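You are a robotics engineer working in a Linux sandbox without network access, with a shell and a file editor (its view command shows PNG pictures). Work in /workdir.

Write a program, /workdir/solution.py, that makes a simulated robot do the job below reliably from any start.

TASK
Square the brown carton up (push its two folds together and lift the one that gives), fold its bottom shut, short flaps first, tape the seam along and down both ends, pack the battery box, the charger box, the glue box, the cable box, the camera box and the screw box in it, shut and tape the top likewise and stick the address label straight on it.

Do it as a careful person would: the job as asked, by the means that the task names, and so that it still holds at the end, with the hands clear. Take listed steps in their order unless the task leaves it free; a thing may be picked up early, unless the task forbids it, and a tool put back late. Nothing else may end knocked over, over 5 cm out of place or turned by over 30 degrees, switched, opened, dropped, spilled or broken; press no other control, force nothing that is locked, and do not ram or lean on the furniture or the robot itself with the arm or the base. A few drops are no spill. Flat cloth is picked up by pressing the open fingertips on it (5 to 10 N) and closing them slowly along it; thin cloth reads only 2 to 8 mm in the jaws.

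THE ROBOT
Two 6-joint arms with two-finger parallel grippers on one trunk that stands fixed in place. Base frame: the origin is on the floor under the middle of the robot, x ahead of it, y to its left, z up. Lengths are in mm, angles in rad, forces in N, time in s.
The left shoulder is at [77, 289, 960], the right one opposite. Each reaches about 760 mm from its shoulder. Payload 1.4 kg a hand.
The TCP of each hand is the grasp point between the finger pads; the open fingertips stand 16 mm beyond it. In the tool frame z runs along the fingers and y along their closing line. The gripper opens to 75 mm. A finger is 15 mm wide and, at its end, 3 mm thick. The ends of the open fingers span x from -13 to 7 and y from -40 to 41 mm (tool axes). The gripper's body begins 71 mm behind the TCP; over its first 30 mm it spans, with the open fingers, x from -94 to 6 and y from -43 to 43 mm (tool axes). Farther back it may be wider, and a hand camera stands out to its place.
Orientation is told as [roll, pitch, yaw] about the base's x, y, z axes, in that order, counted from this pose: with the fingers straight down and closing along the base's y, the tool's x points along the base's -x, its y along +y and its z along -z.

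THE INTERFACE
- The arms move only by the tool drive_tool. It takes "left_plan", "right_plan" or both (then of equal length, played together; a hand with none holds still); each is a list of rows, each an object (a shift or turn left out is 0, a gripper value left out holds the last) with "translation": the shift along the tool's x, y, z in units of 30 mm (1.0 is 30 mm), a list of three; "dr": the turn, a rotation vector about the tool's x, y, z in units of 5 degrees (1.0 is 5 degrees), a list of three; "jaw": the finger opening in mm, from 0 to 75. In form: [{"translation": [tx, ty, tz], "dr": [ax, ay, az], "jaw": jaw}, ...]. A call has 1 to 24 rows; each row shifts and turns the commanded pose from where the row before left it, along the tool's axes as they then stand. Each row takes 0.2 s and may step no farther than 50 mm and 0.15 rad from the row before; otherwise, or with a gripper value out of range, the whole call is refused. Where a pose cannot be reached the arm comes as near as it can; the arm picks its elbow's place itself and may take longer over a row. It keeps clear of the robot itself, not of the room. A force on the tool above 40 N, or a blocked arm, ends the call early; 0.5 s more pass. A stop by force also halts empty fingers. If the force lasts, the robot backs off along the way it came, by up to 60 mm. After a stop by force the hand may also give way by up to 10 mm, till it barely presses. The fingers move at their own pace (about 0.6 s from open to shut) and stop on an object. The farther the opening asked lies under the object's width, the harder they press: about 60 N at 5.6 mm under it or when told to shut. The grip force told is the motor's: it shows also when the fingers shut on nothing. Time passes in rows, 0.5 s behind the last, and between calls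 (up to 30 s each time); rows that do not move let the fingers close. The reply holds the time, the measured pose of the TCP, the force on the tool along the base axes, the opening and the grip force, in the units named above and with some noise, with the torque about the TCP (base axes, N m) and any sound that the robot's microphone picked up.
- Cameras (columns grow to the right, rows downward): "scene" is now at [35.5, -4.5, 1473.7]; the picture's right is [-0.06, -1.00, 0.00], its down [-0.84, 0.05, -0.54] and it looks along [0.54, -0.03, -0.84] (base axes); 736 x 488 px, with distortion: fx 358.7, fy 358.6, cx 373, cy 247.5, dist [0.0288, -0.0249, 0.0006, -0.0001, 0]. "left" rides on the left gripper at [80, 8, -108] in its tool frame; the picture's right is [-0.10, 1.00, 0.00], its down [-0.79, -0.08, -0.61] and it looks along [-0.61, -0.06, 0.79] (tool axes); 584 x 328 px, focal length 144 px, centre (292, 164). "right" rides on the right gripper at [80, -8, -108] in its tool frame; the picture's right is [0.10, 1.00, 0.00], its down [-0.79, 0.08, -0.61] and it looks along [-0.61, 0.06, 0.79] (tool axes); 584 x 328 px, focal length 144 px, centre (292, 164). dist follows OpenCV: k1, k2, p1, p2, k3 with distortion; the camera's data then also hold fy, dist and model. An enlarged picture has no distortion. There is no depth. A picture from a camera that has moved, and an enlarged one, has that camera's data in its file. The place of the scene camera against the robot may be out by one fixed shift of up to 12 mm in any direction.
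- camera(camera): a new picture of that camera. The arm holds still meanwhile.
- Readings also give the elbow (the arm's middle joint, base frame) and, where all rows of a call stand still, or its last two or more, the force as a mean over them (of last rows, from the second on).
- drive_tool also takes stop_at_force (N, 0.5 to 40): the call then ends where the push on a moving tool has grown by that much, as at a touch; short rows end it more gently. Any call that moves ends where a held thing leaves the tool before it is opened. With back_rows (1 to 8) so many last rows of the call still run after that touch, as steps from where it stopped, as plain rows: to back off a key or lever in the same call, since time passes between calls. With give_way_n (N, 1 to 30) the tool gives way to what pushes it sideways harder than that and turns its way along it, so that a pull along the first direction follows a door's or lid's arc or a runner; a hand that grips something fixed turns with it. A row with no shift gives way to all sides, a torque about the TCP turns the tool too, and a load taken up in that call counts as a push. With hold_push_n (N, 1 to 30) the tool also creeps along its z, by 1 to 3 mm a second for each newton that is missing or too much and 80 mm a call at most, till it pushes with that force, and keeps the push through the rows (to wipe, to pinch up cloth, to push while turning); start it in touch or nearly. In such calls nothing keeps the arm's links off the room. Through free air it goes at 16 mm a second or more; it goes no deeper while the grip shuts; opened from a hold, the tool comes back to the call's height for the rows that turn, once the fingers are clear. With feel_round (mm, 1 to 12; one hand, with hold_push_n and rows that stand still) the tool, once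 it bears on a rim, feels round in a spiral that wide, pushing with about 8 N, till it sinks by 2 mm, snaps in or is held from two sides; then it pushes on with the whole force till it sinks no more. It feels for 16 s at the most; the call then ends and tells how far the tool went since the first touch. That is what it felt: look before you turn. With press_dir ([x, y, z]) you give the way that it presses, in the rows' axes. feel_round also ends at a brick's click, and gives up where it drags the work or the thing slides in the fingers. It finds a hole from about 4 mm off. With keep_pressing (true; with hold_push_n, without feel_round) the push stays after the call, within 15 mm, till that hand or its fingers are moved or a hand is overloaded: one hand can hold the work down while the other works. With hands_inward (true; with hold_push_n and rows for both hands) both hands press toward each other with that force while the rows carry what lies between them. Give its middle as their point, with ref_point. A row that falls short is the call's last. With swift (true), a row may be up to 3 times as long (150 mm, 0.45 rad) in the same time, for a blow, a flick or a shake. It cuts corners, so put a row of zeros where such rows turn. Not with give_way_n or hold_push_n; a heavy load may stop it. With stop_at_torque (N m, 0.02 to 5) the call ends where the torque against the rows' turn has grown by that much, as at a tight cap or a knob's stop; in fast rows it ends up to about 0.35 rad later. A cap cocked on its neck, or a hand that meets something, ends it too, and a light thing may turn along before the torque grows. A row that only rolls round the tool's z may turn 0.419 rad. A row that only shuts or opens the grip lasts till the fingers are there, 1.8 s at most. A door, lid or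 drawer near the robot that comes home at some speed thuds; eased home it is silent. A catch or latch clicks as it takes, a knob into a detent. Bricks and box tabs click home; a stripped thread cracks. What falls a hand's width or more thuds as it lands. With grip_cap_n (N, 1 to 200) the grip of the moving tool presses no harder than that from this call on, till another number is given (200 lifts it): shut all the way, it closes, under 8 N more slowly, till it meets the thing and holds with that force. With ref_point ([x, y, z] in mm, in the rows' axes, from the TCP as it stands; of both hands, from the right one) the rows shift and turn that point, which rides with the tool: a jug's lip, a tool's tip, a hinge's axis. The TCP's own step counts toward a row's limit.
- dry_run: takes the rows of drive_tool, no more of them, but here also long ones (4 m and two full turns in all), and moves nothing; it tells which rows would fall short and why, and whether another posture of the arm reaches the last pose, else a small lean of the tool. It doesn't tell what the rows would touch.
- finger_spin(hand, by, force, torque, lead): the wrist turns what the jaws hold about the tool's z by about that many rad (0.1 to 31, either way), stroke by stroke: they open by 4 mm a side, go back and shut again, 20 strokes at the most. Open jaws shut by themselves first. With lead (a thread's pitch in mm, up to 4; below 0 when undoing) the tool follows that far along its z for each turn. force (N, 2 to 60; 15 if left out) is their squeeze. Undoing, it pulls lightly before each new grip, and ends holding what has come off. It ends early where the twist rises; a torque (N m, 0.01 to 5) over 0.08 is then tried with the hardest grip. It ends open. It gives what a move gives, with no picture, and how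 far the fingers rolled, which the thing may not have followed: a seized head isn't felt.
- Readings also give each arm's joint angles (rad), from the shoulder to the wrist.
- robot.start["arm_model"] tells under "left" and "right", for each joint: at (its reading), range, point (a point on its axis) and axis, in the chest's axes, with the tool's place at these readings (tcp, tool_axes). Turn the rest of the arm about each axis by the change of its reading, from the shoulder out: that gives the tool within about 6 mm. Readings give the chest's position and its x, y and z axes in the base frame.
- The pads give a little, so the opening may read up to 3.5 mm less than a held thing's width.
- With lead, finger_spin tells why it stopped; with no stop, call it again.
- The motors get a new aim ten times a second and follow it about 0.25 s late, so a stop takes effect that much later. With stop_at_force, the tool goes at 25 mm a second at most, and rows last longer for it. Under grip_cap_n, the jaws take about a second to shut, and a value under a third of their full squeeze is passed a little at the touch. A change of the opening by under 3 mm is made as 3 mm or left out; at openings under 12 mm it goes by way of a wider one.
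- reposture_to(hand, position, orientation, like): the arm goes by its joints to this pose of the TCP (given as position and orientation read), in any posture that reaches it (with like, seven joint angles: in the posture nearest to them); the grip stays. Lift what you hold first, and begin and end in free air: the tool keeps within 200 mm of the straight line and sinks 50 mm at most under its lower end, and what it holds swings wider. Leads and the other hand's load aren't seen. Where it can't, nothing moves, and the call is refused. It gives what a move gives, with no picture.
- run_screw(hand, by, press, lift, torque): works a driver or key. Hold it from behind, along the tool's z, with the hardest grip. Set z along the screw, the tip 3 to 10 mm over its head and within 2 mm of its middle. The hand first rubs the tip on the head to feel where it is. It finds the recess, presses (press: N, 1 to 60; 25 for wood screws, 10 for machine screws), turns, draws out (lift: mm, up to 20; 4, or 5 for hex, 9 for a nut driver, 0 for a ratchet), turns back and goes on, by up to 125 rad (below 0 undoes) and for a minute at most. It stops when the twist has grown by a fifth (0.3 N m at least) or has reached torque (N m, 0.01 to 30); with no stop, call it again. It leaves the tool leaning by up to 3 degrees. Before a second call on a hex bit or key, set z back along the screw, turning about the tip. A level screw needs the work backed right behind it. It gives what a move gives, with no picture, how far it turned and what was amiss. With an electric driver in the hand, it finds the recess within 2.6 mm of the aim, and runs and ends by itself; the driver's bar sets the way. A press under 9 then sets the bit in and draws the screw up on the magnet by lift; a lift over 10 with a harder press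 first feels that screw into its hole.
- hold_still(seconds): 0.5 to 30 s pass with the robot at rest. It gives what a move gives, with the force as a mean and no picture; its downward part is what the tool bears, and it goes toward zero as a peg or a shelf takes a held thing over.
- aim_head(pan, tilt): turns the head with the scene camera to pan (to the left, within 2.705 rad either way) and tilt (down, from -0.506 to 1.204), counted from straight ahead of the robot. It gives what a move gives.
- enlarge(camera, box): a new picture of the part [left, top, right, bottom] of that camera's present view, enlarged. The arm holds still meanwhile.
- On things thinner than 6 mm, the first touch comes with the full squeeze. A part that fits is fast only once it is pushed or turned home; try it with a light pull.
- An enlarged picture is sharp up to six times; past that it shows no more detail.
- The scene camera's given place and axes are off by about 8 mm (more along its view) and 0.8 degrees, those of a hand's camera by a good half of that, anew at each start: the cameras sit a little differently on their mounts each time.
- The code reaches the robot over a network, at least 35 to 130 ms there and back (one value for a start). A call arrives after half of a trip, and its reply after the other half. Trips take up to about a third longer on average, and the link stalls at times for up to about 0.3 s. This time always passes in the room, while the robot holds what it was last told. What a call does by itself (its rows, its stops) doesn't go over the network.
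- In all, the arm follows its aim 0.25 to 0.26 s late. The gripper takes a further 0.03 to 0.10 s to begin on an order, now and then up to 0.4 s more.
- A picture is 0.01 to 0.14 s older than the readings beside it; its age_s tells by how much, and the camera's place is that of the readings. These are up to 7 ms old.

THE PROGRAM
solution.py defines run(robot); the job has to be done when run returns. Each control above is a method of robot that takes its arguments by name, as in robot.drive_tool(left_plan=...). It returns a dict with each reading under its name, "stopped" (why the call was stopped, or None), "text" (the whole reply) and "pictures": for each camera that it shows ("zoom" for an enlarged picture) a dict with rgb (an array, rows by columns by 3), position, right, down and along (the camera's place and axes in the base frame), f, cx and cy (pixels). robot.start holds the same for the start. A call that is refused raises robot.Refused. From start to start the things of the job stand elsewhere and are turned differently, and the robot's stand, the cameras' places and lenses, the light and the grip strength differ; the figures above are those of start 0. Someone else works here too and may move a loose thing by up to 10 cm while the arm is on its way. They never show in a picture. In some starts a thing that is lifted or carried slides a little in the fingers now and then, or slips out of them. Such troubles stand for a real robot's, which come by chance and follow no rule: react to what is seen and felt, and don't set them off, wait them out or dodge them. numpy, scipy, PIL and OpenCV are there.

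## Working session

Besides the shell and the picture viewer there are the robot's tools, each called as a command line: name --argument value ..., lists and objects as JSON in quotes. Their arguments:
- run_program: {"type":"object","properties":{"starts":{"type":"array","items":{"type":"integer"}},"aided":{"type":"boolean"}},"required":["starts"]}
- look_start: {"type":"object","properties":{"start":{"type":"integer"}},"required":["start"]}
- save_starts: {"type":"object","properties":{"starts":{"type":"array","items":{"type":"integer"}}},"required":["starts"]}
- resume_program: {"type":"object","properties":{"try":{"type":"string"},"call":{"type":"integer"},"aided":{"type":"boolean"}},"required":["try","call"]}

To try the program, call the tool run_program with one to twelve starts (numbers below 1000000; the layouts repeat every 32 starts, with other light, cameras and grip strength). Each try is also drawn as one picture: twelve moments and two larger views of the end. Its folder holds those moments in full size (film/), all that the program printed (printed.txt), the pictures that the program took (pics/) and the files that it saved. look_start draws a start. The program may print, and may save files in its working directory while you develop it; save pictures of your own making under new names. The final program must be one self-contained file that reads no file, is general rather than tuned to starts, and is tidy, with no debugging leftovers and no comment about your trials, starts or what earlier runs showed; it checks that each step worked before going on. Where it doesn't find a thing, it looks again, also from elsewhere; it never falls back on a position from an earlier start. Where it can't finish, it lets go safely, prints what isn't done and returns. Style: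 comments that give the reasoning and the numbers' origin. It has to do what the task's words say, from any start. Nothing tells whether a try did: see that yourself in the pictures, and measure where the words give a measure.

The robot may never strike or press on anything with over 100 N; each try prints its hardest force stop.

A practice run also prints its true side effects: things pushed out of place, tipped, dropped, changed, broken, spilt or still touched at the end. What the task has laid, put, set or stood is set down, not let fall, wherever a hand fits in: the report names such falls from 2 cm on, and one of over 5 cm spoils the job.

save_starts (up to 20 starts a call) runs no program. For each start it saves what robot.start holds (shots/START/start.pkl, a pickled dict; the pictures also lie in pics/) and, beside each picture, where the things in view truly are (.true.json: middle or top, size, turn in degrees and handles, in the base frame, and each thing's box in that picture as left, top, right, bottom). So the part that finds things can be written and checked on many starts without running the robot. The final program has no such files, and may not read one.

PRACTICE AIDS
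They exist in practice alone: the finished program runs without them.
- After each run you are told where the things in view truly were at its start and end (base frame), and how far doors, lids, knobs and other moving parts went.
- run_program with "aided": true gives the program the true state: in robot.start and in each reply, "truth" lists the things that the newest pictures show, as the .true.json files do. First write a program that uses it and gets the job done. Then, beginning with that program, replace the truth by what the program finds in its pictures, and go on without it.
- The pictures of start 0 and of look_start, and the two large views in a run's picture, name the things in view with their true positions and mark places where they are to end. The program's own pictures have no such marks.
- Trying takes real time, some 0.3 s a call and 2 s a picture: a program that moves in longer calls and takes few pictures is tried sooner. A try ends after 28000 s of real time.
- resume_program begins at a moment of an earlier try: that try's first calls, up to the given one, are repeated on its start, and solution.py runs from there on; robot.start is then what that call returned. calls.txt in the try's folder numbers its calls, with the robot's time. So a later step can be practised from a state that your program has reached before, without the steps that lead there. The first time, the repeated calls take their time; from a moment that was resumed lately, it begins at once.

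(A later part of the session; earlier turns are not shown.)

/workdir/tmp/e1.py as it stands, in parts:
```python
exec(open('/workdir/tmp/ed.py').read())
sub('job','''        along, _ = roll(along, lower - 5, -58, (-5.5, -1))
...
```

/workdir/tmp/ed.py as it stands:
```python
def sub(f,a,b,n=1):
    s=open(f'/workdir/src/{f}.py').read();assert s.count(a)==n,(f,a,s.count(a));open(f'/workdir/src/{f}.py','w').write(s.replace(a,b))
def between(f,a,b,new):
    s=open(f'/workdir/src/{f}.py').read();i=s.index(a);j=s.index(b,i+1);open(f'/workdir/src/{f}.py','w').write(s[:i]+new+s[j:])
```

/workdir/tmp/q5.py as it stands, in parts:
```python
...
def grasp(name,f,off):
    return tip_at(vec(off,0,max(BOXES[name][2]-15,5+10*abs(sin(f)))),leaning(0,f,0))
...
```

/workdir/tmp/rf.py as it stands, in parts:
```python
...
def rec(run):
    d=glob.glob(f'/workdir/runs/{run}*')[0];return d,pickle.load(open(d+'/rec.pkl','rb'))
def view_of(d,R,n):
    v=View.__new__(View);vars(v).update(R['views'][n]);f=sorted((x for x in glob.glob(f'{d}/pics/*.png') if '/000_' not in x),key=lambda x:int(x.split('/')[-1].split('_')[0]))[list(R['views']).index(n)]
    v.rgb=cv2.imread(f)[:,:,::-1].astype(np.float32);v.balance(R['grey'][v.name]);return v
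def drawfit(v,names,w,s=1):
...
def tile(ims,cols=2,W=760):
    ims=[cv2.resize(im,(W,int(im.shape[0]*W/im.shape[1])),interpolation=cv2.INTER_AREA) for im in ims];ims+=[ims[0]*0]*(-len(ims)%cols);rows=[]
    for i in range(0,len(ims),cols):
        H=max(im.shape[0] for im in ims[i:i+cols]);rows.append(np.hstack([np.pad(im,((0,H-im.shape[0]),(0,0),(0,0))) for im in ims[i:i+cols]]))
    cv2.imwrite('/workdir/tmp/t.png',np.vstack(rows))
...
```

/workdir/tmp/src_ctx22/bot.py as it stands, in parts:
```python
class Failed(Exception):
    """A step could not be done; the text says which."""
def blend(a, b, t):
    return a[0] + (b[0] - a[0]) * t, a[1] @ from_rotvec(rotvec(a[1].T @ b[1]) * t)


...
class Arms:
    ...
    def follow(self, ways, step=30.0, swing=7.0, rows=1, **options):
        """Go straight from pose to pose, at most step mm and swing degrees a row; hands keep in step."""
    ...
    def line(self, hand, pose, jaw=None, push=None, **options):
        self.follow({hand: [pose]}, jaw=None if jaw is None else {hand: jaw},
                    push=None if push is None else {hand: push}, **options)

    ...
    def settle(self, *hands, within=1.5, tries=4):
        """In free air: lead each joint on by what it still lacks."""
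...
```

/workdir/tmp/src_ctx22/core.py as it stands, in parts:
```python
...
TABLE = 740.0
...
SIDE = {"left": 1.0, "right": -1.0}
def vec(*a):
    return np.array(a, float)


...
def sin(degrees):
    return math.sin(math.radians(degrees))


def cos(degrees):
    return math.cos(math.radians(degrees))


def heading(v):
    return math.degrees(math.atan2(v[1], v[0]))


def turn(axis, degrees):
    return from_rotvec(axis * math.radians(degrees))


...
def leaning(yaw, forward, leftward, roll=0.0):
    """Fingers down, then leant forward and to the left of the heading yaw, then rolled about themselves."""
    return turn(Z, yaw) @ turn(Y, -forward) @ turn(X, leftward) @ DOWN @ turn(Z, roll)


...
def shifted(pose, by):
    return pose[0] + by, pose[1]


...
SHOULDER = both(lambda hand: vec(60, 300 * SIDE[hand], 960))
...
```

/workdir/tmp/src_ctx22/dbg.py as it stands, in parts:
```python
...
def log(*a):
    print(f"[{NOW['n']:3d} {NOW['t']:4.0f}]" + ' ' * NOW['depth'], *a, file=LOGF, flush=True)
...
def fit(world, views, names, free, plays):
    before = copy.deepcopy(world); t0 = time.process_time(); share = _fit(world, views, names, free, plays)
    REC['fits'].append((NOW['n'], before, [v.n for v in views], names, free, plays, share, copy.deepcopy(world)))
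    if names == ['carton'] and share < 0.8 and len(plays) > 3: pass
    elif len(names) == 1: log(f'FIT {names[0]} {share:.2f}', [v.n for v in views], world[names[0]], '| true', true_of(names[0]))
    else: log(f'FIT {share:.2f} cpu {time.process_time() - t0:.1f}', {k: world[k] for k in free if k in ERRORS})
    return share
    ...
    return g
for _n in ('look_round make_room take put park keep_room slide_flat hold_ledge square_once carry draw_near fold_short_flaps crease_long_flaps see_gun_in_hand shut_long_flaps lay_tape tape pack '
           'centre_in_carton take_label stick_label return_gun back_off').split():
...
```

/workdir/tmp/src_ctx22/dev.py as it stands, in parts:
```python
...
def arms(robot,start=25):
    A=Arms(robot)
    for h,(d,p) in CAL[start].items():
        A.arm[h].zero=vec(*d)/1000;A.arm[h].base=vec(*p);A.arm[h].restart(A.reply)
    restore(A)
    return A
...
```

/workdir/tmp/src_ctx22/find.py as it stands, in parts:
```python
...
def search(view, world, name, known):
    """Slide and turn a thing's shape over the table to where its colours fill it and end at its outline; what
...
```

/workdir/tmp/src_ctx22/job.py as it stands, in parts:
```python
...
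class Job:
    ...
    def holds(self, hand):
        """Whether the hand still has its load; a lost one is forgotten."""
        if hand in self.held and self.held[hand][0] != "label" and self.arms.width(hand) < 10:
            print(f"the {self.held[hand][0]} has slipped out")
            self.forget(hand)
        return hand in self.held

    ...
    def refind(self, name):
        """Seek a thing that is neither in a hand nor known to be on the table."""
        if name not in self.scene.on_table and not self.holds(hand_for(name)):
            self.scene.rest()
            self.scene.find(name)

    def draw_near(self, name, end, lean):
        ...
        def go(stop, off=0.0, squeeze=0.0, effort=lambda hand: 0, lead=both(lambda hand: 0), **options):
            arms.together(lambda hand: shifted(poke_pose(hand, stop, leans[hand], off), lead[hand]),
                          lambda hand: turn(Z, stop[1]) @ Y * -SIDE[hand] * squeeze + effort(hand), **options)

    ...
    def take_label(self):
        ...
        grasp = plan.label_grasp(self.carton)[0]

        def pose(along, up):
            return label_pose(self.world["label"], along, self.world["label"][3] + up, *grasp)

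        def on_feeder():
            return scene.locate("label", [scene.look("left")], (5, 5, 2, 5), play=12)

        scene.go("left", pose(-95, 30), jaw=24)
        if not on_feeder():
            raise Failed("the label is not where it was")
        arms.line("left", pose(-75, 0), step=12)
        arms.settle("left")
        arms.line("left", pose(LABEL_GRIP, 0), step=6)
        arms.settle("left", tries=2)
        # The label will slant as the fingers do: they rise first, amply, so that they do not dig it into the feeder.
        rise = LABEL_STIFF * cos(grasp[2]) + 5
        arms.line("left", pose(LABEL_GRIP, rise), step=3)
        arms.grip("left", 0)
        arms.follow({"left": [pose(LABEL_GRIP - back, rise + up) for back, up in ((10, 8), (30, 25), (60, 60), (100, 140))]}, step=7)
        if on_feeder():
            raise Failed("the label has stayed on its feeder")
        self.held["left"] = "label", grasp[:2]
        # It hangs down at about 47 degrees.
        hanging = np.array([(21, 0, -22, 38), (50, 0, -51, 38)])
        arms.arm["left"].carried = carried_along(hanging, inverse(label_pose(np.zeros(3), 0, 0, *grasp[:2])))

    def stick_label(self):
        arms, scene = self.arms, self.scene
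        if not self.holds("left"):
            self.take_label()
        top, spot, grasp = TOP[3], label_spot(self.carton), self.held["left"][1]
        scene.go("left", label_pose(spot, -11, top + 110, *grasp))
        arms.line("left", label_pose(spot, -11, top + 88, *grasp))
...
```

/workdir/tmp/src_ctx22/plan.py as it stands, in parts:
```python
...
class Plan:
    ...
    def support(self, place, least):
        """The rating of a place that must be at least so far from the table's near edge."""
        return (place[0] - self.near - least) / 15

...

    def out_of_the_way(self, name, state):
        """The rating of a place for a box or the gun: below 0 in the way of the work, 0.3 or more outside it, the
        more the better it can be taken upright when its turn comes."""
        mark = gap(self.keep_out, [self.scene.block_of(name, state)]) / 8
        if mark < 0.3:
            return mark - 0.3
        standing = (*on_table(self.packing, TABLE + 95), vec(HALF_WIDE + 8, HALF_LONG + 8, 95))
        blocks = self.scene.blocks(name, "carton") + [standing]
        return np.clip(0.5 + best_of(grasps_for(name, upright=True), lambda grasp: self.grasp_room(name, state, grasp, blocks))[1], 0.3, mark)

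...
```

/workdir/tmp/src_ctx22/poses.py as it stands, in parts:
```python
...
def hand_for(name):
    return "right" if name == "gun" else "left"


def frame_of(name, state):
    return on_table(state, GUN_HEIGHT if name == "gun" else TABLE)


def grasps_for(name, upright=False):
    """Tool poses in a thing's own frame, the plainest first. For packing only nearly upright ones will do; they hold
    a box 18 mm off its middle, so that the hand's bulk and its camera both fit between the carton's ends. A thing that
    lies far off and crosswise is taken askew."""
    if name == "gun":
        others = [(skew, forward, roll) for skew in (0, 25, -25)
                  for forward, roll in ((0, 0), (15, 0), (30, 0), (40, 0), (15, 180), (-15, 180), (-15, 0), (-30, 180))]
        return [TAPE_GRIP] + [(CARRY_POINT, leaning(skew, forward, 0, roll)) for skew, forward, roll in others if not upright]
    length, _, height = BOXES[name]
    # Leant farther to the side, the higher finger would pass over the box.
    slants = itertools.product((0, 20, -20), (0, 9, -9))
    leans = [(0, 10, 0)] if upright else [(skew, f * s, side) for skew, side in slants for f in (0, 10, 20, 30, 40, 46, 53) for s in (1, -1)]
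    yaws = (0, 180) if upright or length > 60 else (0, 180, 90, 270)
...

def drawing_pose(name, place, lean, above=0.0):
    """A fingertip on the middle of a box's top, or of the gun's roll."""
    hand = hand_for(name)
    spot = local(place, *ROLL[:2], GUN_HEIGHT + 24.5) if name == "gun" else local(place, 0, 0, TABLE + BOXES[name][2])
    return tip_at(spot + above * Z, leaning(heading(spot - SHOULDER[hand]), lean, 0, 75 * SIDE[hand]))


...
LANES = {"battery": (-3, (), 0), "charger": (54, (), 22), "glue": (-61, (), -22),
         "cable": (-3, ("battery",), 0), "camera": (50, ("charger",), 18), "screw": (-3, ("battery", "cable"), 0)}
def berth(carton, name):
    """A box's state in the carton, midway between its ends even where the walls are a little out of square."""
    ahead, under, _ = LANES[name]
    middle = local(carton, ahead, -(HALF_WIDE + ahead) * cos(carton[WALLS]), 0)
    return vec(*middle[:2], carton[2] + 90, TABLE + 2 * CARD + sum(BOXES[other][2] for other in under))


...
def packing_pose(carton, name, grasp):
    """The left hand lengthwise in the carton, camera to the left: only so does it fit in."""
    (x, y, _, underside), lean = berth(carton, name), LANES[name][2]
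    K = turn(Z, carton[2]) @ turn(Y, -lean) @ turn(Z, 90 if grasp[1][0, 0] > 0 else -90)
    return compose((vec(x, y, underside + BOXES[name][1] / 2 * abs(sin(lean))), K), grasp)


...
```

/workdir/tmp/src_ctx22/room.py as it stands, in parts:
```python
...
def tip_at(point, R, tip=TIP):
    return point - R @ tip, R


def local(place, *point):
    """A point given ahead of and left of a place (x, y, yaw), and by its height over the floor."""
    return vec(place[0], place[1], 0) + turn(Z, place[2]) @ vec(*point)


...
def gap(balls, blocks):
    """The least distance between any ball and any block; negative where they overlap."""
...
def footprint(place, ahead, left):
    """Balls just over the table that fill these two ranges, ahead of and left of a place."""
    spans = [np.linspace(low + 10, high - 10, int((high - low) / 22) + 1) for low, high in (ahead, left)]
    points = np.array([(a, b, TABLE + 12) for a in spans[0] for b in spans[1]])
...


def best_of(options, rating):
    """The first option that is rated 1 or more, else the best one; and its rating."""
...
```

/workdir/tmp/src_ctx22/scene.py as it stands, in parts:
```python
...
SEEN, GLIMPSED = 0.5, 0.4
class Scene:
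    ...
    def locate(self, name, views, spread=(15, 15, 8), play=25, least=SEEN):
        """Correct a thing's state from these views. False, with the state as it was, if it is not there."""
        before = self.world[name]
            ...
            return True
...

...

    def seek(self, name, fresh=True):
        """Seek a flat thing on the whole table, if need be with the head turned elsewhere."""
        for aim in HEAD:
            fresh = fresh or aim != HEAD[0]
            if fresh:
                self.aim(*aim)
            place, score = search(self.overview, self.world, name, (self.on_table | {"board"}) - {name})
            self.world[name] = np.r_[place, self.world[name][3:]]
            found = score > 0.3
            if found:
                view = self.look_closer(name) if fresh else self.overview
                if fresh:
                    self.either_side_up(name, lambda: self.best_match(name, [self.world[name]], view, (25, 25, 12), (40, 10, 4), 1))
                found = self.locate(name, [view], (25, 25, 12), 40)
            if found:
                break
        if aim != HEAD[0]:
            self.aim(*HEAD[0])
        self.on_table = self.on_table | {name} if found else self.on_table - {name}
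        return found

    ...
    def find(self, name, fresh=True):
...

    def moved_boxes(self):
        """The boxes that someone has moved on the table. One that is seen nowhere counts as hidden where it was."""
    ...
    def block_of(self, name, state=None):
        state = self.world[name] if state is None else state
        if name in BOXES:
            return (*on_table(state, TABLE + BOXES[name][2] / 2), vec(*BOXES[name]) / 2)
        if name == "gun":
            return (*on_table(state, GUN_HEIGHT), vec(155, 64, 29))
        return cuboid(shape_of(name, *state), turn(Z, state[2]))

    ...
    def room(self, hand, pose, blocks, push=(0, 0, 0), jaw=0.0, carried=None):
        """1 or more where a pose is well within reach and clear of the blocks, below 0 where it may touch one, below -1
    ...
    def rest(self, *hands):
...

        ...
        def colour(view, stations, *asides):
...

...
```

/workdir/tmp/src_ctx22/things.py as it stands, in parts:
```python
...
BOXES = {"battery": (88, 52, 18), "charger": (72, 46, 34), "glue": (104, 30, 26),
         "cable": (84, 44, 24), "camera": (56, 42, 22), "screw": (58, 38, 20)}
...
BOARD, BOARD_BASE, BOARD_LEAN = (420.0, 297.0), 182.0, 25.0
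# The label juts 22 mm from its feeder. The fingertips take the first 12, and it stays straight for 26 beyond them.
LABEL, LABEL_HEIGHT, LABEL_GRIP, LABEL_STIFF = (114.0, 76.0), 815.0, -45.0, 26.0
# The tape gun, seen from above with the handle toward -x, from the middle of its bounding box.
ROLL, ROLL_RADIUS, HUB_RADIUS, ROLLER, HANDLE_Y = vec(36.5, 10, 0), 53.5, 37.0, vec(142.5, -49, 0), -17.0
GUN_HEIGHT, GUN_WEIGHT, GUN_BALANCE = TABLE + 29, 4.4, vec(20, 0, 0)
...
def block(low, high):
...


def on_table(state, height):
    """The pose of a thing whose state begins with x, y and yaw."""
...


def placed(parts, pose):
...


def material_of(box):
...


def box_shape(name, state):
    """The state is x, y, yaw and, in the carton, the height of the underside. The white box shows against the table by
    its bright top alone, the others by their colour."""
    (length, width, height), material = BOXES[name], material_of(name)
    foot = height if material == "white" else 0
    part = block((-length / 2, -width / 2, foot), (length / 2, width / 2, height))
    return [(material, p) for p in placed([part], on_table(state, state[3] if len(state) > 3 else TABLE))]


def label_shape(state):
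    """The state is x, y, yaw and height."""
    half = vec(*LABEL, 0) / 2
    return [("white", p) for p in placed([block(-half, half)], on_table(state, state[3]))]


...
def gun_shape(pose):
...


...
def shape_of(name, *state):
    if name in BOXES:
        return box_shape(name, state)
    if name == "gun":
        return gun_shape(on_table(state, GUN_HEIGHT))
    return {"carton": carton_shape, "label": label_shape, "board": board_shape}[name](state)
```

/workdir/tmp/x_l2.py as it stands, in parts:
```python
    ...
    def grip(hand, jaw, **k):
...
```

```bash
cd /workdir && cat > tmp/x.py <<'EOF'
exec(open('/workdir/tmp/ed.py').read())
# --- label
sub('things','''# The label juts 22 mm from its feeder. The fingertips take the first 12, and it stays straight for 26 beyond them.
LABEL, LABEL_HEIGHT, LABEL_GRIP, LABEL_STIFF = (114.0, 76.0), 815.0, -45.0, 26.0''','''# The label juts 22 mm from its feeder. The fingertips aim 17 mm in, of which they get some 10, since the soft arm
# stays behind and the hand's camera sees the label too near. It stays straight for 26 mm beyond them.
LABEL, LABEL_HEIGHT, LABEL_GRIP, LABEL_STIFF = (114.0, 76.0), 815.0, -40.0, 26.0''')
between('job','''        scene.go("left", pose(-95, 30), jaw=24)''','''        self.held["left"] = "label", grasp[:2]''','''        # The label will slant as the fingers do: they rise first, amply, so that they do not dig it into the feeder.
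        rise = LABEL_STIFF * cos(grasp[2]) + 5
        for along in LABEL_GRIP + vec(0, 3, 6):
            scene.go("left", pose(-95, 30), jaw=24)
            if not on_feeder():
                raise Failed("the label is not where it was")
            arms.line("left", pose(-75, 0), step=12)
            arms.settle("left")
            arms.line("left", pose(along, 0), step=6)
            arms.settle("left", tries=2)
            arms.line("left", pose(along, rise), step=3)
            arms.grip("left", 0)
            arms.follow({"left": [pose(along - back, rise + up) for back, up in ((10, 8), (30, 25), (60, 60), (100, 140))]}, step=7)
            if not on_feeder():
                break
        else:
            raise Failed("the label has stayed on its feeder")
''')
# --- askew boxes
sub('poses','''def frame_of(name, state):
    return on_table(state, GUN_HEIGHT if name == "gun" else TABLE)


''','')
between('things','def box_shape(name, state):','def label_shape','''def frame_of(name, state):
    """The pose of the gun or of a box's underside. The state is x, y and yaw; a box that does not lie on the table
    also has its height, pitch and roll."""
    height, pitch, roll = state[3:] if len(state) > 3 else (GUN_HEIGHT if name == "gun" else TABLE, 0, 0)
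    return vec(*state[:2], height), turn(Z, state[2]) @ turn(Y, pitch) @ turn(X, roll)


def box_shape(name, state):
    """The white box shows against the table by its bright top alone, the others by their colour."""
    (length, width, height), material = BOXES[name], material_of(name)
    foot = height if material == "white" else 0
    part = block((-length / 2, -width / 2, foot), (length / 2, width / 2, height))
    return [(material, p) for p in placed([part], frame_of(name, state))]


''')
sub('things','gun_shape(on_table(state, GUN_HEIGHT))','gun_shape(frame_of(name, state))')
sub('poses','''sum(BOXES[other][2] for other in under))''','''sum(BOXES[other][2] for other in under), 0, 0)''')
sub('poses','''(x, y, _, underside), lean = berth(carton, name), LANES[name][2]''','''(x, y, _, underside), lean = berth(carton, name)[:4], LANES[name][2]''')
sub('scene','''            return (*on_table(state, TABLE + BOXES[name][2] / 2), vec(*BOXES[name]) / 2)
        if name == "gun":
            return (*on_table(state, GUN_HEIGHT), vec(155, 64, 29))''','''            (underside, K), half = frame_of(name, state), vec(*BOXES[name]) / 2
            return underside + half[2] * K[:, 2], K, half
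        if name == "gun":
            return (*frame_of(name, state), vec(155, 64, 29))''')
EOF
python3 tmp/x.py; cat tmp/ed.py; sed -n '/def take_label/,/def stick_label/p' src/job.py | tail -14; grep -n "def turn" -A8 src/core.py; grep -n "def local" -A4 src/*.py; grep -n "def distance" -A4 src/*.py;  grep -n "def places_near" -A6 src/*.py
cat > tmp/askew.py <<'EOF'
exec(open('/workdir/tmp/rf.py').read().split("if __name__")[0])
ims=[]
for run,ns,true in (('132_start1102',(753,756),(329,300,771,-87)),('132_start1103',None,(434,345,780,133))):
    d,R=rec(run);F=[f for f in R['fits'] if f[3]==['charger'] and f[0]>(750 if ns else 546)]
    ns=ns or sorted({f[2][0] for f in F})[:2]
    for n in ns:
        f=[f for f in F if f[2]==[n]][0];w=f[1];v=view_of(d,R,n);g=w['charger'];print(run,n,'start',g,'true',true);res=[]
        for size in ((72,46,34),(72,34,46)):
            BOXES['charger']=size
            for a in ((12,20,0),(12,-20,0),(11,0,28),(11,0,-28),(24,0,0)):
                t={**w,'charger':np.r_[g,TABLE+a[0],a[1:]]};s=fit(t,[v],['charger'],{'charger':(25,25,12,5,10,10)},(40,10,4,3))
                p,K=frame_of('charger',t['charger']);res.append((s,size,a,t['charger'],p+K[:,2]*size[2]/2,t))
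        res.sort(key=lambda r:-r[0])
        for r in res[:4]: print('  %.2f'%r[0],r[1],r[2],np.round(r[3]),np.round(r[4]))
        BOXES['charger']=res[0][1];ims.append(drawfit(v,['charger'],res[0][5],1))
tile(ims,4,380)
EOF
python3 -W ignore tmp/askew.py
```

```text
def sub(f,a,b,n=1):
    s=open(f'/workdir/src/{f}.py').read();assert s.count(a)==n,(f,a,s.count(a));open(f'/workdir/src/{f}.py','w').write(s.replace(a,b))
def between(f,a,b,new):
    s=open(f'/workdir/src/{f}.py').read();i=s.index(a);j=s.index(b,i+1);open(f'/workdir/src/{f}.py','w').write(s[:i]+new+s[j:])
            arms.settle("left", tries=2)
            arms.line("left", pose(along, rise), step=3)
            arms.grip("left", 0)
            arms.follow({"left": [pose(along - back, rise + up) for back, up in ((10, 8), (30, 25), (60, 60), (100, 140))]}, step=7)
            if not on_feeder():
                break
        else:
            raise Failed("the label has stayed on its feeder")
        self.held["left"] = "label", grasp[:2]
        # It hangs down at about 47 degrees.
        hanging = np.array([(21, 0, -22, 38), (50, 0, -51, 38)])
        arms.arm["left"].carried = carried_along(hanging, inverse(label_pose(np.zeros(3), 0, 0, *grasp[:2])))

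    def stick_label(self):
43:def turn(axis, degrees):
44-    return from_rotvec(axis * math.radians(degrees))
45-
46-
47-def rotvec(R):
48-    return Rotation.from_matrix(R).as_rotvec()
49-
50-
51-def from_rotvec(v):
src/room.py:20:def local(place, *point):
src/room.py-21-    """A point given ahead of and left of a place (x, y, yaw), and by its height over the floor."""
src/room.py-22-    return vec(place[0], place[1], 0) + turn(Z, place[2]) @ vec(*point)
src/room.py-23-
src/room.py-24-
src/room.py:96:def distance(a, b):
src/room.py-97-    return math.hypot(a[0] - b[0], a[1] - b[1], 3 * wrap(a[2] - b[2]))
src/room.py:91:def places_near(place, xs, ys, yaws):
src/room.py-92-    """A grid of places, those nearest to the given one first; a degree counts like 3 mm."""
src/room.py-93-    return sorted((vec(*option) for option in itertools.product(xs, ys, yaws)), key=lambda option: distance(option, place))
src/room.py-94-
src/room.py-95-
src/room.py-96-def distance(a, b):
src/room.py-97-    return math.hypot(a[0] - b[0], a[1] - b[1], 3 * wrap(a[2] - b[2]))
132_start1102 753 start [330. 302. -80.] true (329, 300, 771, -87)
  1.00 (72, 46, 34) (12, -20, 0) [326. 291. -88. 752. -25.   0.] [325. 298. 768.]
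  0.67 (72, 34, 46) (12, -20, 0) [323. 282. -81. 751. -16.  -9.] [326. 289. 773.]
  0.62 (72, 34, 46) (24, 0, 0) [304. 284. -86. 764.   6.  -5.] [306. 282. 787.]
  0.62 (72, 34, 46) (12, 20, 0) [309. 294. -86. 751.  10.  -5.] [311. 290. 773.]
132_start1102 756 start [330. 299. -80.] true (329, 300, 771, -87)
  1.00 (72, 46, 34) (12, -20, 0) [325. 286. -88. 752. -25.   0.] [324. 293. 768.]
  0.91 (72, 34, 46) (12, -20, 0) [325. 278. -87. 748. -25.  -6.] [327. 288. 769.]
  0.56 (72, 34, 46) (12, 20, 0) [311. 292. -88. 750.  13.   2.] [310. 287. 773.]
  0.56 (72, 34, 46) (24, 0, 0) [303. 281. -86. 764.   6.  -5.] [305. 279. 787.]
132_start1103 556 start [441. 368. -20.] true (434, 345, 780, 133)
  0.71 (72, 46, 34) (11, 0, -28) [447. 343. -21. 751.  -4. -22.] [448. 349. 767.]
  0.66 (72, 34, 46) (24, 0, 0) [437. 334. -23. 763.  -6.  -9.] [436. 338. 785.]
  0.62 (72, 34, 46) (11, 0, -28) [441. 335. -22. 750.  -5. -36.] [445. 348. 769.]
  0.46 (72, 46, 34) (24, 0, 0) [439. 338. -18. 763.   1.  -4.] [440. 339. 780.]
132_start1103 559 start [441. 359.  20.] true (434, 345, 780, 133)
  0.49 (72, 34, 46) (11, 0, -28) [484. 318.  20. 752.   4. -44.] [480. 333. 768.]
  0.33 (72, 34, 46) (11, 0, 28) [411. 371.  19. 750.   6.  33.] [417. 360. 770.]
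  0.29 (72, 46, 34) (12, -20, 0) [414. 346.  24. 752. -27.   1.] [407. 343. 767.]
  0.27 (72, 46, 34) (11, 0, 28) [423. 366.  19. 751.   1.  33.] [426. 357. 765.]
```

View /workdir/tmp/t.png

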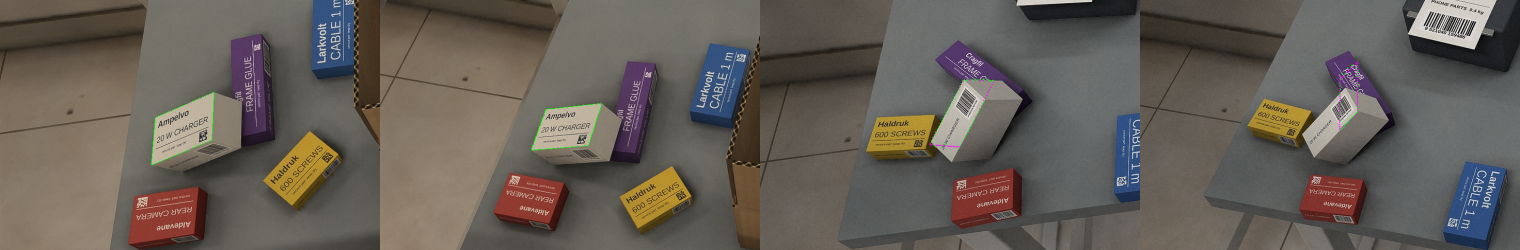

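```bash
cd /workdir && cat > tmp/askew.py <<'EOF'
exec(open('/workdir/tmp/rf.py').read().split("if __name__")[0])
import time
ims=[]
for run,ns,true in (('132_start1102',(759,),(329,300,771,-87)),('132_start1103',None,(434,345,780,133))):
    d,R=rec(run);F=[f for f in R['fits'] if f[3]==['charger'] and f[0]>(750 if ns else 546)]
    ns=ns or sorted({f[2][0] for f in F})[:3]
    for n in ns:
        f=[f for f in F if f[2]==[n]][0];w=f[1];v=view_of(d,R,n);g=w['charger'];print(run,n,'start',g,'true',true);res=[];t0=time.time()
        for size in ((72,46,34),(72,34,46)):
            BOXES['charger']=size
            for yaw,pitch,roll in itertools.product((0,25,-25),(0,22,-22),(0,30,-30)):
                up=(size[0]*abs(sin(pitch))+size[1]*abs(sin(roll)))/2 or 24
                t={**w,'charger':np.r_[g+(0,0,yaw),TABLE+up,pitch,roll]};s=fit(t,[v],['charger'],{'charger':(25,25,12,5,10,10)},(40,15,8,4))
                p,K=frame_of('charger',t['charger']);res.append((s,size,(yaw,pitch,roll),t['charger'],p+K[:,2]*size[2]/2,t))
        res.sort(key=lambda r:-r[0]);print(time.time()-t0)
        for r in res[:4]: print('  %.2f'%r[0],r[1],r[2],np.round(r[3]),np.round(r[4]))
        BOXES['charger']=res[0][1];ims.append(drawfit(v,['charger'],res[0][5],1))
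tile(ims,4,380)
EOF
python3 -W ignore tmp/askew.py
```

```text
132_start1102 759 start [330. 314. -70.] true (329, 300, 771, -87)
4.4250710010528564
  1.00 (72, 46, 34) (-25, -22, 0) [327. 295. -88. 753. -25.   0.] [327. 302. 768.]
  0.65 (72, 34, 46) (-25, -22, 0) [320. 284. -93. 753. -33.   6.] [318. 297. 772.]
  0.59 (72, 34, 46) (0, 0, 0) [314. 292. -80. 763. -13. -11.] [318. 298. 785.]
  0.58 (72, 34, 46) (0, 22, 0) [305. 295. -85. 752.   8.  -9.] [308. 291. 774.]
132_start1103 556 start [441. 368. -20.] true (434, 345, 780, 133)
3.468198299407959
  0.77 (72, 46, 34) (25, 22, 0) [418. 417.  16. 753.  32.  20.] [428. 413. 767.]
  0.68 (72, 34, 46) (-25, -22, 0) [451. 336. -38. 753. -25.  -4.] [444. 343. 774.]
  0.66 (72, 34, 46) (0, 0, -30) [443. 336. -22. 748.  -4. -36.] [447. 349. 767.]
  0.64 (72, 34, 46) (0, 0, 0) [436. 334. -23. 763.  -5.  -9.] [435. 338. 785.]
132_start1103 559 start [441. 359.  20.] true (434, 345, 780, 133)
3.0132157802581787
  0.90 (72, 46, 34) (25, 22, -30) [423. 336.  42. 764.  31. -24.] [424. 347. 777.]
  0.59 (72, 34, 46) (25, 22, 30) [431. 332.  39. 763.  29.  34.] [446. 328. 779.]
  0.58 (72, 34, 46) (25, 0, 0) [462. 305.  46. 764.   3. -25.] [456. 312. 784.]
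  0.57 (72, 46, 34) (0, 22, -30) [421. 337.  31. 764.  25. -34.] [421. 348. 777.]
132_start1103 562 start [444. 371. -20.] true (434, 345, 780, 133)
4.176196336746216
  0.58 (72, 34, 46) (25, 22, 0) [410. 353.  -2. 752.  22.  -5.] [419. 354. 773.]
  0.58 (72, 34, 46) (0, 0, 0) [441. 333. -25. 763. -10.  -9.] [439. 338. 785.]
  0.58 (72, 34, 46) (-25, -22, 0) [450. 338. -32. 754. -19.  -6.] [445. 344. 775.]
  0.50 (72, 46, 34) (-25, -22, 0) [450. 343. -42. 753. -29. -11.] [446. 351. 768.]
```

View /workdir/tmp/t.png

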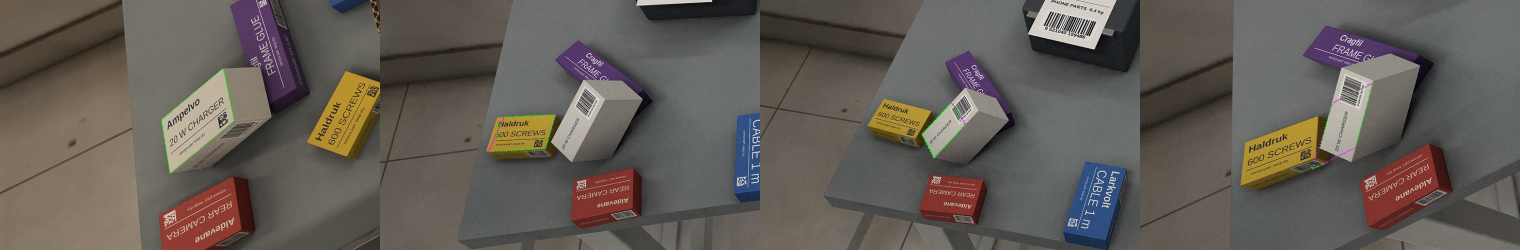

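```bash
cd /workdir && cat > tmp/slips2.py <<'EOF'
import glob,re
n=0
for d in sorted(glob.glob('/workdir/runs/1[0-9][0-9]_start*')):
    try: L=open(d+'/log.txt').read().split('\n')
    except: continue
    n+=1;last=None
    for i,l in enumerate(L):
        m=re.search(r'> take (\w+)',l)
        if m: last=(m.group(1),i)
        if 'EXC' in l and 'left the tool' in l and 'EXC' not in L[i-1]:
            grip=[k for k in range(last[1],i) if re.search(r' m1 [lr]:',L[k])]
            moves=[re.search(r' m(\d+) ',x).group(1) for x in L[last[1]:i] if re.search(r' m\d+ [lr]',x)]
            k=max(j for j,x in enumerate(moves) if x=='5') if '5' in moves else 0
            row=re.search(r'row (\d+)',l).group(1);pos=re.findall(r'[lr]:\[([^\]]*)\]',L[i-1])
            print(d[14:].replace('_start',':'),last[0],'rows',','.join(moves[k:]),'row',row,pos[-1:] ,end=' | ')
print(n)
EOF
python3 tmp/slips2.py | cut -c1-5000
```

```text
102:15 gun rows 5,23,24,24,24,3,4,1,1,4,1,4,14,18 row 13 [' 526 -417  929'] | 102:27 battery rows 5,9 row 5 ['284 238 806'] | 102:27 gun rows 16,2,1,1,1,4,1,1,1,6,24 row 9 [' 465 -649  843'] | 104:0 gun rows 5,24 row 6 [' 498 -632  842'] | 104:11 battery rows 5 row 5 ['264 446 793'] | 112:1024 gun rows 14,2,1,1,1,4,1,1,1,6 row 6 [' 411 -682  813'] | 112:1024 gun rows 24,7,2,1,1,4,1,1,1,6 row 6 [' 410 -682  824'] | 112:1034 battery rows 5,4,1,4,4,24,11,24,11 row 7 ['355 324 820'] | 112:1035 battery rows 5 row 5 ['382  51 794'] | 112:1035 battery rows 5,24 row 1 ['268 454 802'] | 112:1035 battery rows 5 row 5 ['271 478 802'] | 123:1051 charger rows 5 row 5 ['423  93 808'] | 123:1055 gun rows 5 row 5 [' 343 -710  818'] | 123:1057 gun rows 15,2,1,1,1,4,1,1,1,6 row 5 [' 396 -694  813'] | 123:1057 gun rows 7,2,4,1,1,6,24 row 24 [' 641 -539  924'] | 125:1065 screw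 rows 5,24 row 17 ['302 213 803'] | 126:1074 gun rows 19,2,1,1,1,4,1,1,6,24 row 10 [' 355 -771  853'] | 126:1077 gun rows 5 row 5 [' 321 -588  818'] | 131:1082 battery rows 5 row 5 ['252  43 802'] | 131:1088 gun rows 12,2,1,1,4,1,1,1,6,6 row 1 [' 485 -556  824'] | 131:1088 screw rows 5 row 5 ['398 355 790'] | 131:1088 gun rows 14,2,1,1,1,4,1,1,1,6,24 row 15 [' 581 -584  874'] | 132:1101 charger rows 5 row 5 ['300 119 815'] | 132:1102 charger rows 5 row 5 ['330 302 814'] | 132:1102 charger rows 5 row 5 ['328 299 815'] | 132:1103 charger rows 5,24 row 8 ['439 326 858'] | 135
```

```bash
cd /workdir && cp tmp/src_ctx22/poses.py tmp/src_ctx22/scene.py tmp/src_ctx22/things.py src/ && cat > tmp/x.py <<'EOF'
exec(open('/workdir/tmp/ed.py').read())
sub('things','''# The label juts 22 mm from its feeder. The fingertips take the first 12, and it stays straight for 26 beyond them.
LABEL, LABEL_HEIGHT, LABEL_GRIP, LABEL_STIFF = (114.0, 76.0), 815.0, -45.0, 26.0''','''# The label juts 22 mm from its feeder. The fingertips aim 17 mm in and get some 10, since the soft arm stays behind
# and the hand's camera sees the label a little too near. It stays straight for 26 mm beyond them.
LABEL, LABEL_HEIGHT, LABEL_GRIP, LABEL_STIFF = (114.0, 76.0), 815.0, -40.0, 26.0''')
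sub('things','''The state is x, y, yaw and, in the carton, the height of the underside. The white box shows against the table by
    its bright top alone, the others by their colour.''','''The state is x, y, yaw and, unless it lies on the table, the height of the underside. The white box shows
    against the table by its bright top alone, the others by their colour.''')
sub('scene','''    def seek(self, name, fresh=True):''','''    def patch_of(self, name, *state):
        """Where in the overview a thing's colours are, or None; state is what follows its x, y and yaw."""
        place, score = search(self.overview, {**self.world, name: vec(0, 0, 0, *state)}, name, (self.on_table | {"board"}) - {name})
        return place if score > 0.3 else None

    def seek(self, name, fresh=True, least=SEEN):''')
sub('scene','''            place, score = search(self.overview, self.world, name, (self.on_table | {"board"}) - {name})
            self.world[name] = np.r_[place, self.world[name][3:]]
            found = score > 0.3
            if found:
''','''            place = self.patch_of(name, *self.world[name][3:])
            found = place is not None
            if found:
                self.world[name] = np.r_[place, self.world[name][3:]]
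''')
sub('scene','''found = self.locate(name, [view], (25, 25, 12), 40)''','''found = self.locate(name, [view], (25, 25, 12), 40, least)''')
sub('poses','''def drawing_pose(name, place, lean, above=0.0):
    """A fingertip on the middle of a box's top, or of the gun's roll."""
    hand = hand_for(name)
    spot = local(place, *ROLL[:2], GUN_HEIGHT + 24.5) if name == "gun" else local(place, 0, 0, TABLE + BOXES[name][2])
    return tip_at(spot + above * Z, leaning(heading(spot - SHOULDER[hand]), lean, 0, 75 * SIDE[hand]))
''','''def pointing_pose(hand, spot, lean):
    """A fingertip at this spot, leaning away from the shoulder."""
    return tip_at(spot, leaning(heading(spot - SHOULDER[hand]), lean, 0, 75 * SIDE[hand]))


def drawing_pose(name, place, lean, above=0.0):
    """A fingertip on the middle of a box's top, or of the gun's roll."""
    spot = local(place, *ROLL[:2], GUN_HEIGHT + 24.5) if name == "gun" else local(place, 0, 0, TABLE + BOXES[name][2])
    return pointing_pose(hand_for(name), spot + above * Z, lean)
''')
sub('plan','''    def out_of_the_way(self, name, state):''','''    def pushing(self, name, place):
        """The poses of a fingertip that pushes a box off the ones that it rests on, and their rating. The tip passes
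        as low as it can over all that lies flat, and the box comes to lie some 80 mm farther on, on free table."""
        scene, blocks, left = self.scene, self.scene.blocks(name), self.scene.world["table"][1, 1]

        def poses(height, way, lean):
            return [pointing_pose("left", local((*place[:2], way), along, 0, TABLE + height), lean) for along in (-70, -30, 10, 50)]

        def rating(option):
            end = vec(*local((*place[:2], option[1]), 80, 0, 0)[:2], option[1])
            mark = min(1 + gap(footprint(end, (-35, 35), (-35, 35)), blocks) / 20, self.support(end, 60), (left - end[1] - 60) / 15)
            return mark if mark < -1 else min(mark, *(0.6 + scene.room("left", pose, blocks) for pose in poses(*option)))

        heights = sorted(size[2] + 6 for size in BOXES.values() if size[2] >= BOXES[name][2])
        option, mark = best_of(itertools.product(heights, range(0, 360, 20), (10, 30, 50)), rating)
        return poses(*option), mark

    def out_of_the_way(self, name, state):''')
sub('job','''        if name not in self.scene.on_table and not self.holds(hand_for(name)):
            self.scene.rest()
            self.scene.find(name)
''','''        if name in self.scene.on_table or self.holds(hand_for(name)):
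            return
        self.scene.rest()
        # A fallen box whose outline does not fit well may lean on others or lie on one.
        for _ in range(3 if name in BOXES else 0):
            if self.scene.seek(name, least=0.85):
                return
            if not self.push_off(name):
                break
        self.scene.find(name)

    def push_off(self, name):
        """Push a box off the ones that it rests on. False if it is not in sight or there is no room for that."""
        arms, scene = self.arms, self.scene
        place = scene.patch_of(name, TABLE + 15)
        poses, mark = ([], -1) if place is None else self.plan.pushing(name, place)
        if mark < -0.3:
            return False
        scene.go("left", shifted(poses[0], 60 * Z), jaw=0)
        arms.line("left", poses[0], step=10)
        arms.settle("left")
        arms.follow({"left": poses[1:]}, step=6)
        arms.line("left", shifted(blend(poses[-1], poses[-2], 0.4), 60 * Z), step=12)
        scene.rest("left")
        scene.moved_boxes()
        return True
''')
sub('dbg',"look_round make_room take put","look_round make_room refind push_off take put")
EOF
python3 tmp/x.py; grep -n "def support" -A6 src/plan.py; grep -n "def best_of" -A14 src/*.py; sed -n '/def seek/,/def either/p' src/scene.py; grep -n "=====\|EXC pack" runs/132_start1102/log.txt | tail -7 | cut -c1-80; grep -n "> pack charger" runs/132_start110[23]/log.txt | head -20 | cut -c1-80
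```

```text
50:    def support(self, place, least):
51-        """The rating of a place that must be at least so far from the table's near edge."""
52-        return (place[0] - self.near - least) / 15
53-
54-    def pokes(self, way, blocks):
55-        """For each hand the lean with which it can follow these stops, and the worse of the two ratings."""
56-        tips = way[-1][2] > 0
src/room.py:79:def best_of(options, rating):
src/room.py-80-    """The first option that is rated 1 or more, else the best one; and its rating."""
src/room.py-81-    best = (None, -math.inf)
src/room.py-82-    for option in options:
src/room.py-83-        mark = rating(option)
src/room.py-84-        if mark > best[1]:
src/room.py-85-            best = option, mark
src/room.py-86-        if mark >= 1:
src/room.py-87-            break
src/room.py-88-    return best
src/room.py-89-
src/room.py-90-
src/room.py-91-def places_near(place, xs, ys, yaws):
src/room.py-92-    """A grid of places, those nearest to the given one first; a degree counts like 3 mm."""
src/room.py-93-    return sorted((vec(*option) for option in itertools.product(xs, ys, yaws)), key=lambda option: distance(option, place))
    def seek(self, name, fresh=True, least=SEEN):
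        """Seek a flat thing on the whole table, if need be with the head turned elsewhere."""
        for aim in HEAD:
            fresh = fresh or aim != HEAD[0]
            if fresh:
                self.aim(*aim)
            place = self.patch_of(name, *self.world[name][3:])
            found = place is not None
            if found:
                self.world[name] = np.r_[place, self.world[name][3:]]
                view = self.look_closer(name) if fresh else self.overview
                if fresh:
                    self.either_side_up(name, lambda: self.best_match(name, [self.world[name]], view, (25, 25, 12), (40, 10, 4), 1))
                found = self.locate(name, [view], (25, 25, 12), 40, least)
            if found:
                break
        if aim != HEAD[0]:
            self.aim(*HEAD[0])
        self.on_table = self.on_table | {name} if found else self.on_table - {name}
        return found

    @staticmethod
    def either_side_up(name, match):
1007:[741 1318]  EXC pack Failed('a move was cut short (stopped in row 5 (left h
1027:[761 1347]  EXC pack Failed('the charger is not in sight')
1047:[781 1371]  EXC pack Failed('the charger is not in sight')
1067:[801 1395]  EXC pack Failed('the charger is not in sight')
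1087:[821 1419]  EXC pack Failed('the charger is not in sight')
1092:[824 1423] ===== put the tape gun back
1113:[841 1442] ===== clear the hands
runs/132_start1102/log.txt:972:[708 1260] > pack charger
runs/132_start1102/log.txt:990:[723 1285] > pack charger
runs/132_start1102/log.txt:1012:[744 1323] > pack charger
runs/132_start1102/log.txt:1032:[764 1351] > pack charger
runs/132_start1102/log.txt:1052:[784 1375] > pack charger
runs/132_start1102/log.txt:1072:[804 1399] > pack charger
runs/132_start1103/log.txt:698:[527  977] > pack charger
runs/132_start1103/log.txt:719:[546 1008] > pack charger
runs/132_start1103/log.txt:740:[567 1036] > pack charger
runs/132_start1103/log.txt:760:[587 1059] > pack charger
runs/132_start1103/log.txt:780:[607 1083] > pack charger
runs/132_start1103/log.txt:800:[627 1107] > pack charger
```

```bash
cd /workdir && wc -l src/*.py && cat mk.sh rs.sh && diff -rq src tmp/src_ctx22; diff -u tmp/src_ctx22/job.py src/job.py | head -220
```

```text
   245 src/bot.py
   152 src/core.py
   110 src/dbg.py
   119 src/dev.py
    90 src/find.py
   923 src/job.py
   261 src/plan.py
   221 src/poses.py
    97 src/room.py
   321 src/scene.py
   216 src/see.py
   110 src/things.py
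  2865 total
#!/bin/bash
# mk.sh [extra files]: build solution.py from src (+ dev extras)
cd /workdir; ./build.sh src/core.py src/bot.py src/things.py src/see.py src/find.py src/room.py src/poses.py src/scene.py src/plan.py src/job.py "$@"
#!/bin/bash
# rs.sh "RUN RUN.." "step name" [files]: build for resume_program at the start of that step of these runs (prints the call numbers)
cd /workdir; t=$1; s=$2; shift; shift
python3 - "$t" "$s" <<'P'
import pickle,base64,sys,glob
out=[]
for r in sys.argv[1].split():
  for d in sorted(glob.glob(f'/workdir/runs/{r}*')):
    found=[x for x in pickle.load(open(d+'/rec.pkl','rb'))['states'] if x[1]==sys.argv[2]]
    if not found: continue
    n,name,st=found[0]
    t=[float(l[1:l.index(']')].split()[1]) for l in open(d+'/log.txt') if '===== '+name in l][0]
    out.append((t,name,base64.b64encode(st)));print(d,'call',n,'t',t)
open('/workdir/tmp/old.py','w').write(f'OLDS={out!r}\n')
P
./mk.sh src/dbg.py tmp/old.py "$@"
Files src/dbg.py and tmp/src_ctx22/dbg.py differ
Files src/job.py and tmp/src_ctx22/job.py differ
Files src/plan.py and tmp/src_ctx22/plan.py differ
Files src/poses.py and tmp/src_ctx22/poses.py differ
Files src/scene.py and tmp/src_ctx22/scene.py differ
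Files src/things.py and tmp/src_ctx22/things.py differ
--- tmp/src_ctx22/job.py	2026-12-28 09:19:18.867057982 +0000
+++ src/job.py	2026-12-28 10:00:36.414623471 +0000
@@ -147,9 +147,32 @@
 
     def refind(self, name):
         """Seek a thing that is neither in a hand nor known to be on the table."""
-        if name not in self.scene.on_table and not self.holds(hand_for(name)):
-            self.scene.rest()
-            self.scene.find(name)
+        if name in self.scene.on_table or self.holds(hand_for(name)):
+            return
+        self.scene.rest()
+        # A fallen box whose outline does not fit well may lean on others or lie on one.
+        for _ in range(3 if name in BOXES else 0):
+            if self.scene.seek(name, least=0.85):
+                return
+            if not self.push_off(name):
+                break
+        self.scene.find(name)
+
+    def push_off(self, name):
+        """Push a box off the ones that it rests on. False if it is not in sight or there is no room for that."""
+        arms, scene = self.arms, self.scene
+        place = scene.patch_of(name, TABLE + 15)
+        poses, mark = ([], -1) if place is None else self.plan.pushing(name, place)
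+        if mark < -0.3:
+            return False
+        scene.go("left", shifted(poses[0], 60 * Z), jaw=0)
+        arms.line("left", poses[0], step=10)
+        arms.settle("left")
+        arms.follow({"left": poses[1:]}, step=6)
+        arms.line("left", shifted(blend(poses[-1], poses[-2], 0.4), 60 * Z), step=12)
+        scene.rest("left")
+        scene.moved_boxes()
+        return True
 
     def draw_near(self, name, end, lean):
         """A fingertip presses on the thing, the harder the heavier it is, and takes it along."""
@@ -763,19 +786,22 @@
         def on_feeder():
             return scene.locate("label", [scene.look("left")], (5, 5, 2, 5), play=12)
 
-        scene.go("left", pose(-95, 30), jaw=24)
-        if not on_feeder():
-            raise Failed("the label is not where it was")
-        arms.line("left", pose(-75, 0), step=12)
-        arms.settle("left")
-        arms.line("left", pose(LABEL_GRIP, 0), step=6)
-        arms.settle("left", tries=2)
         # The label will slant as the fingers do: they rise first, amply, so that they do not dig it into the feeder.
         rise = LABEL_STIFF * cos(grasp[2]) + 5
-        arms.line("left", pose(LABEL_GRIP, rise), step=3)
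-        arms.grip("left", 0)
-        arms.follow({"left": [pose(LABEL_GRIP - back, rise + up) for back, up in ((10, 8), (30, 25), (60, 60), (100, 140))]}, step=7)
-        if on_feeder():
+        for along in LABEL_GRIP + vec(0, 3, 6):
+            scene.go("left", pose(-95, 30), jaw=24)
+            if not on_feeder():
+                raise Failed("the label is not where it was")
+            arms.line("left", pose(-75, 0), step=12)
+            arms.settle("left")
+            arms.line("left", pose(along, 0), step=6)
+            arms.settle("left", tries=2)
+            arms.line("left", pose(along, rise), step=3)
+            arms.grip("left", 0)
+            arms.follow({"left": [pose(along - back, rise + up) for back, up in ((10, 8), (30, 25), (60, 60), (100, 140))]}, step=7)
+            if not on_feeder():
+                break
+        else:
             raise Failed("the label has stayed on its feeder")
         self.held["left"] = "label", grasp[:2]
         # It hangs down at about 47 degrees.
```

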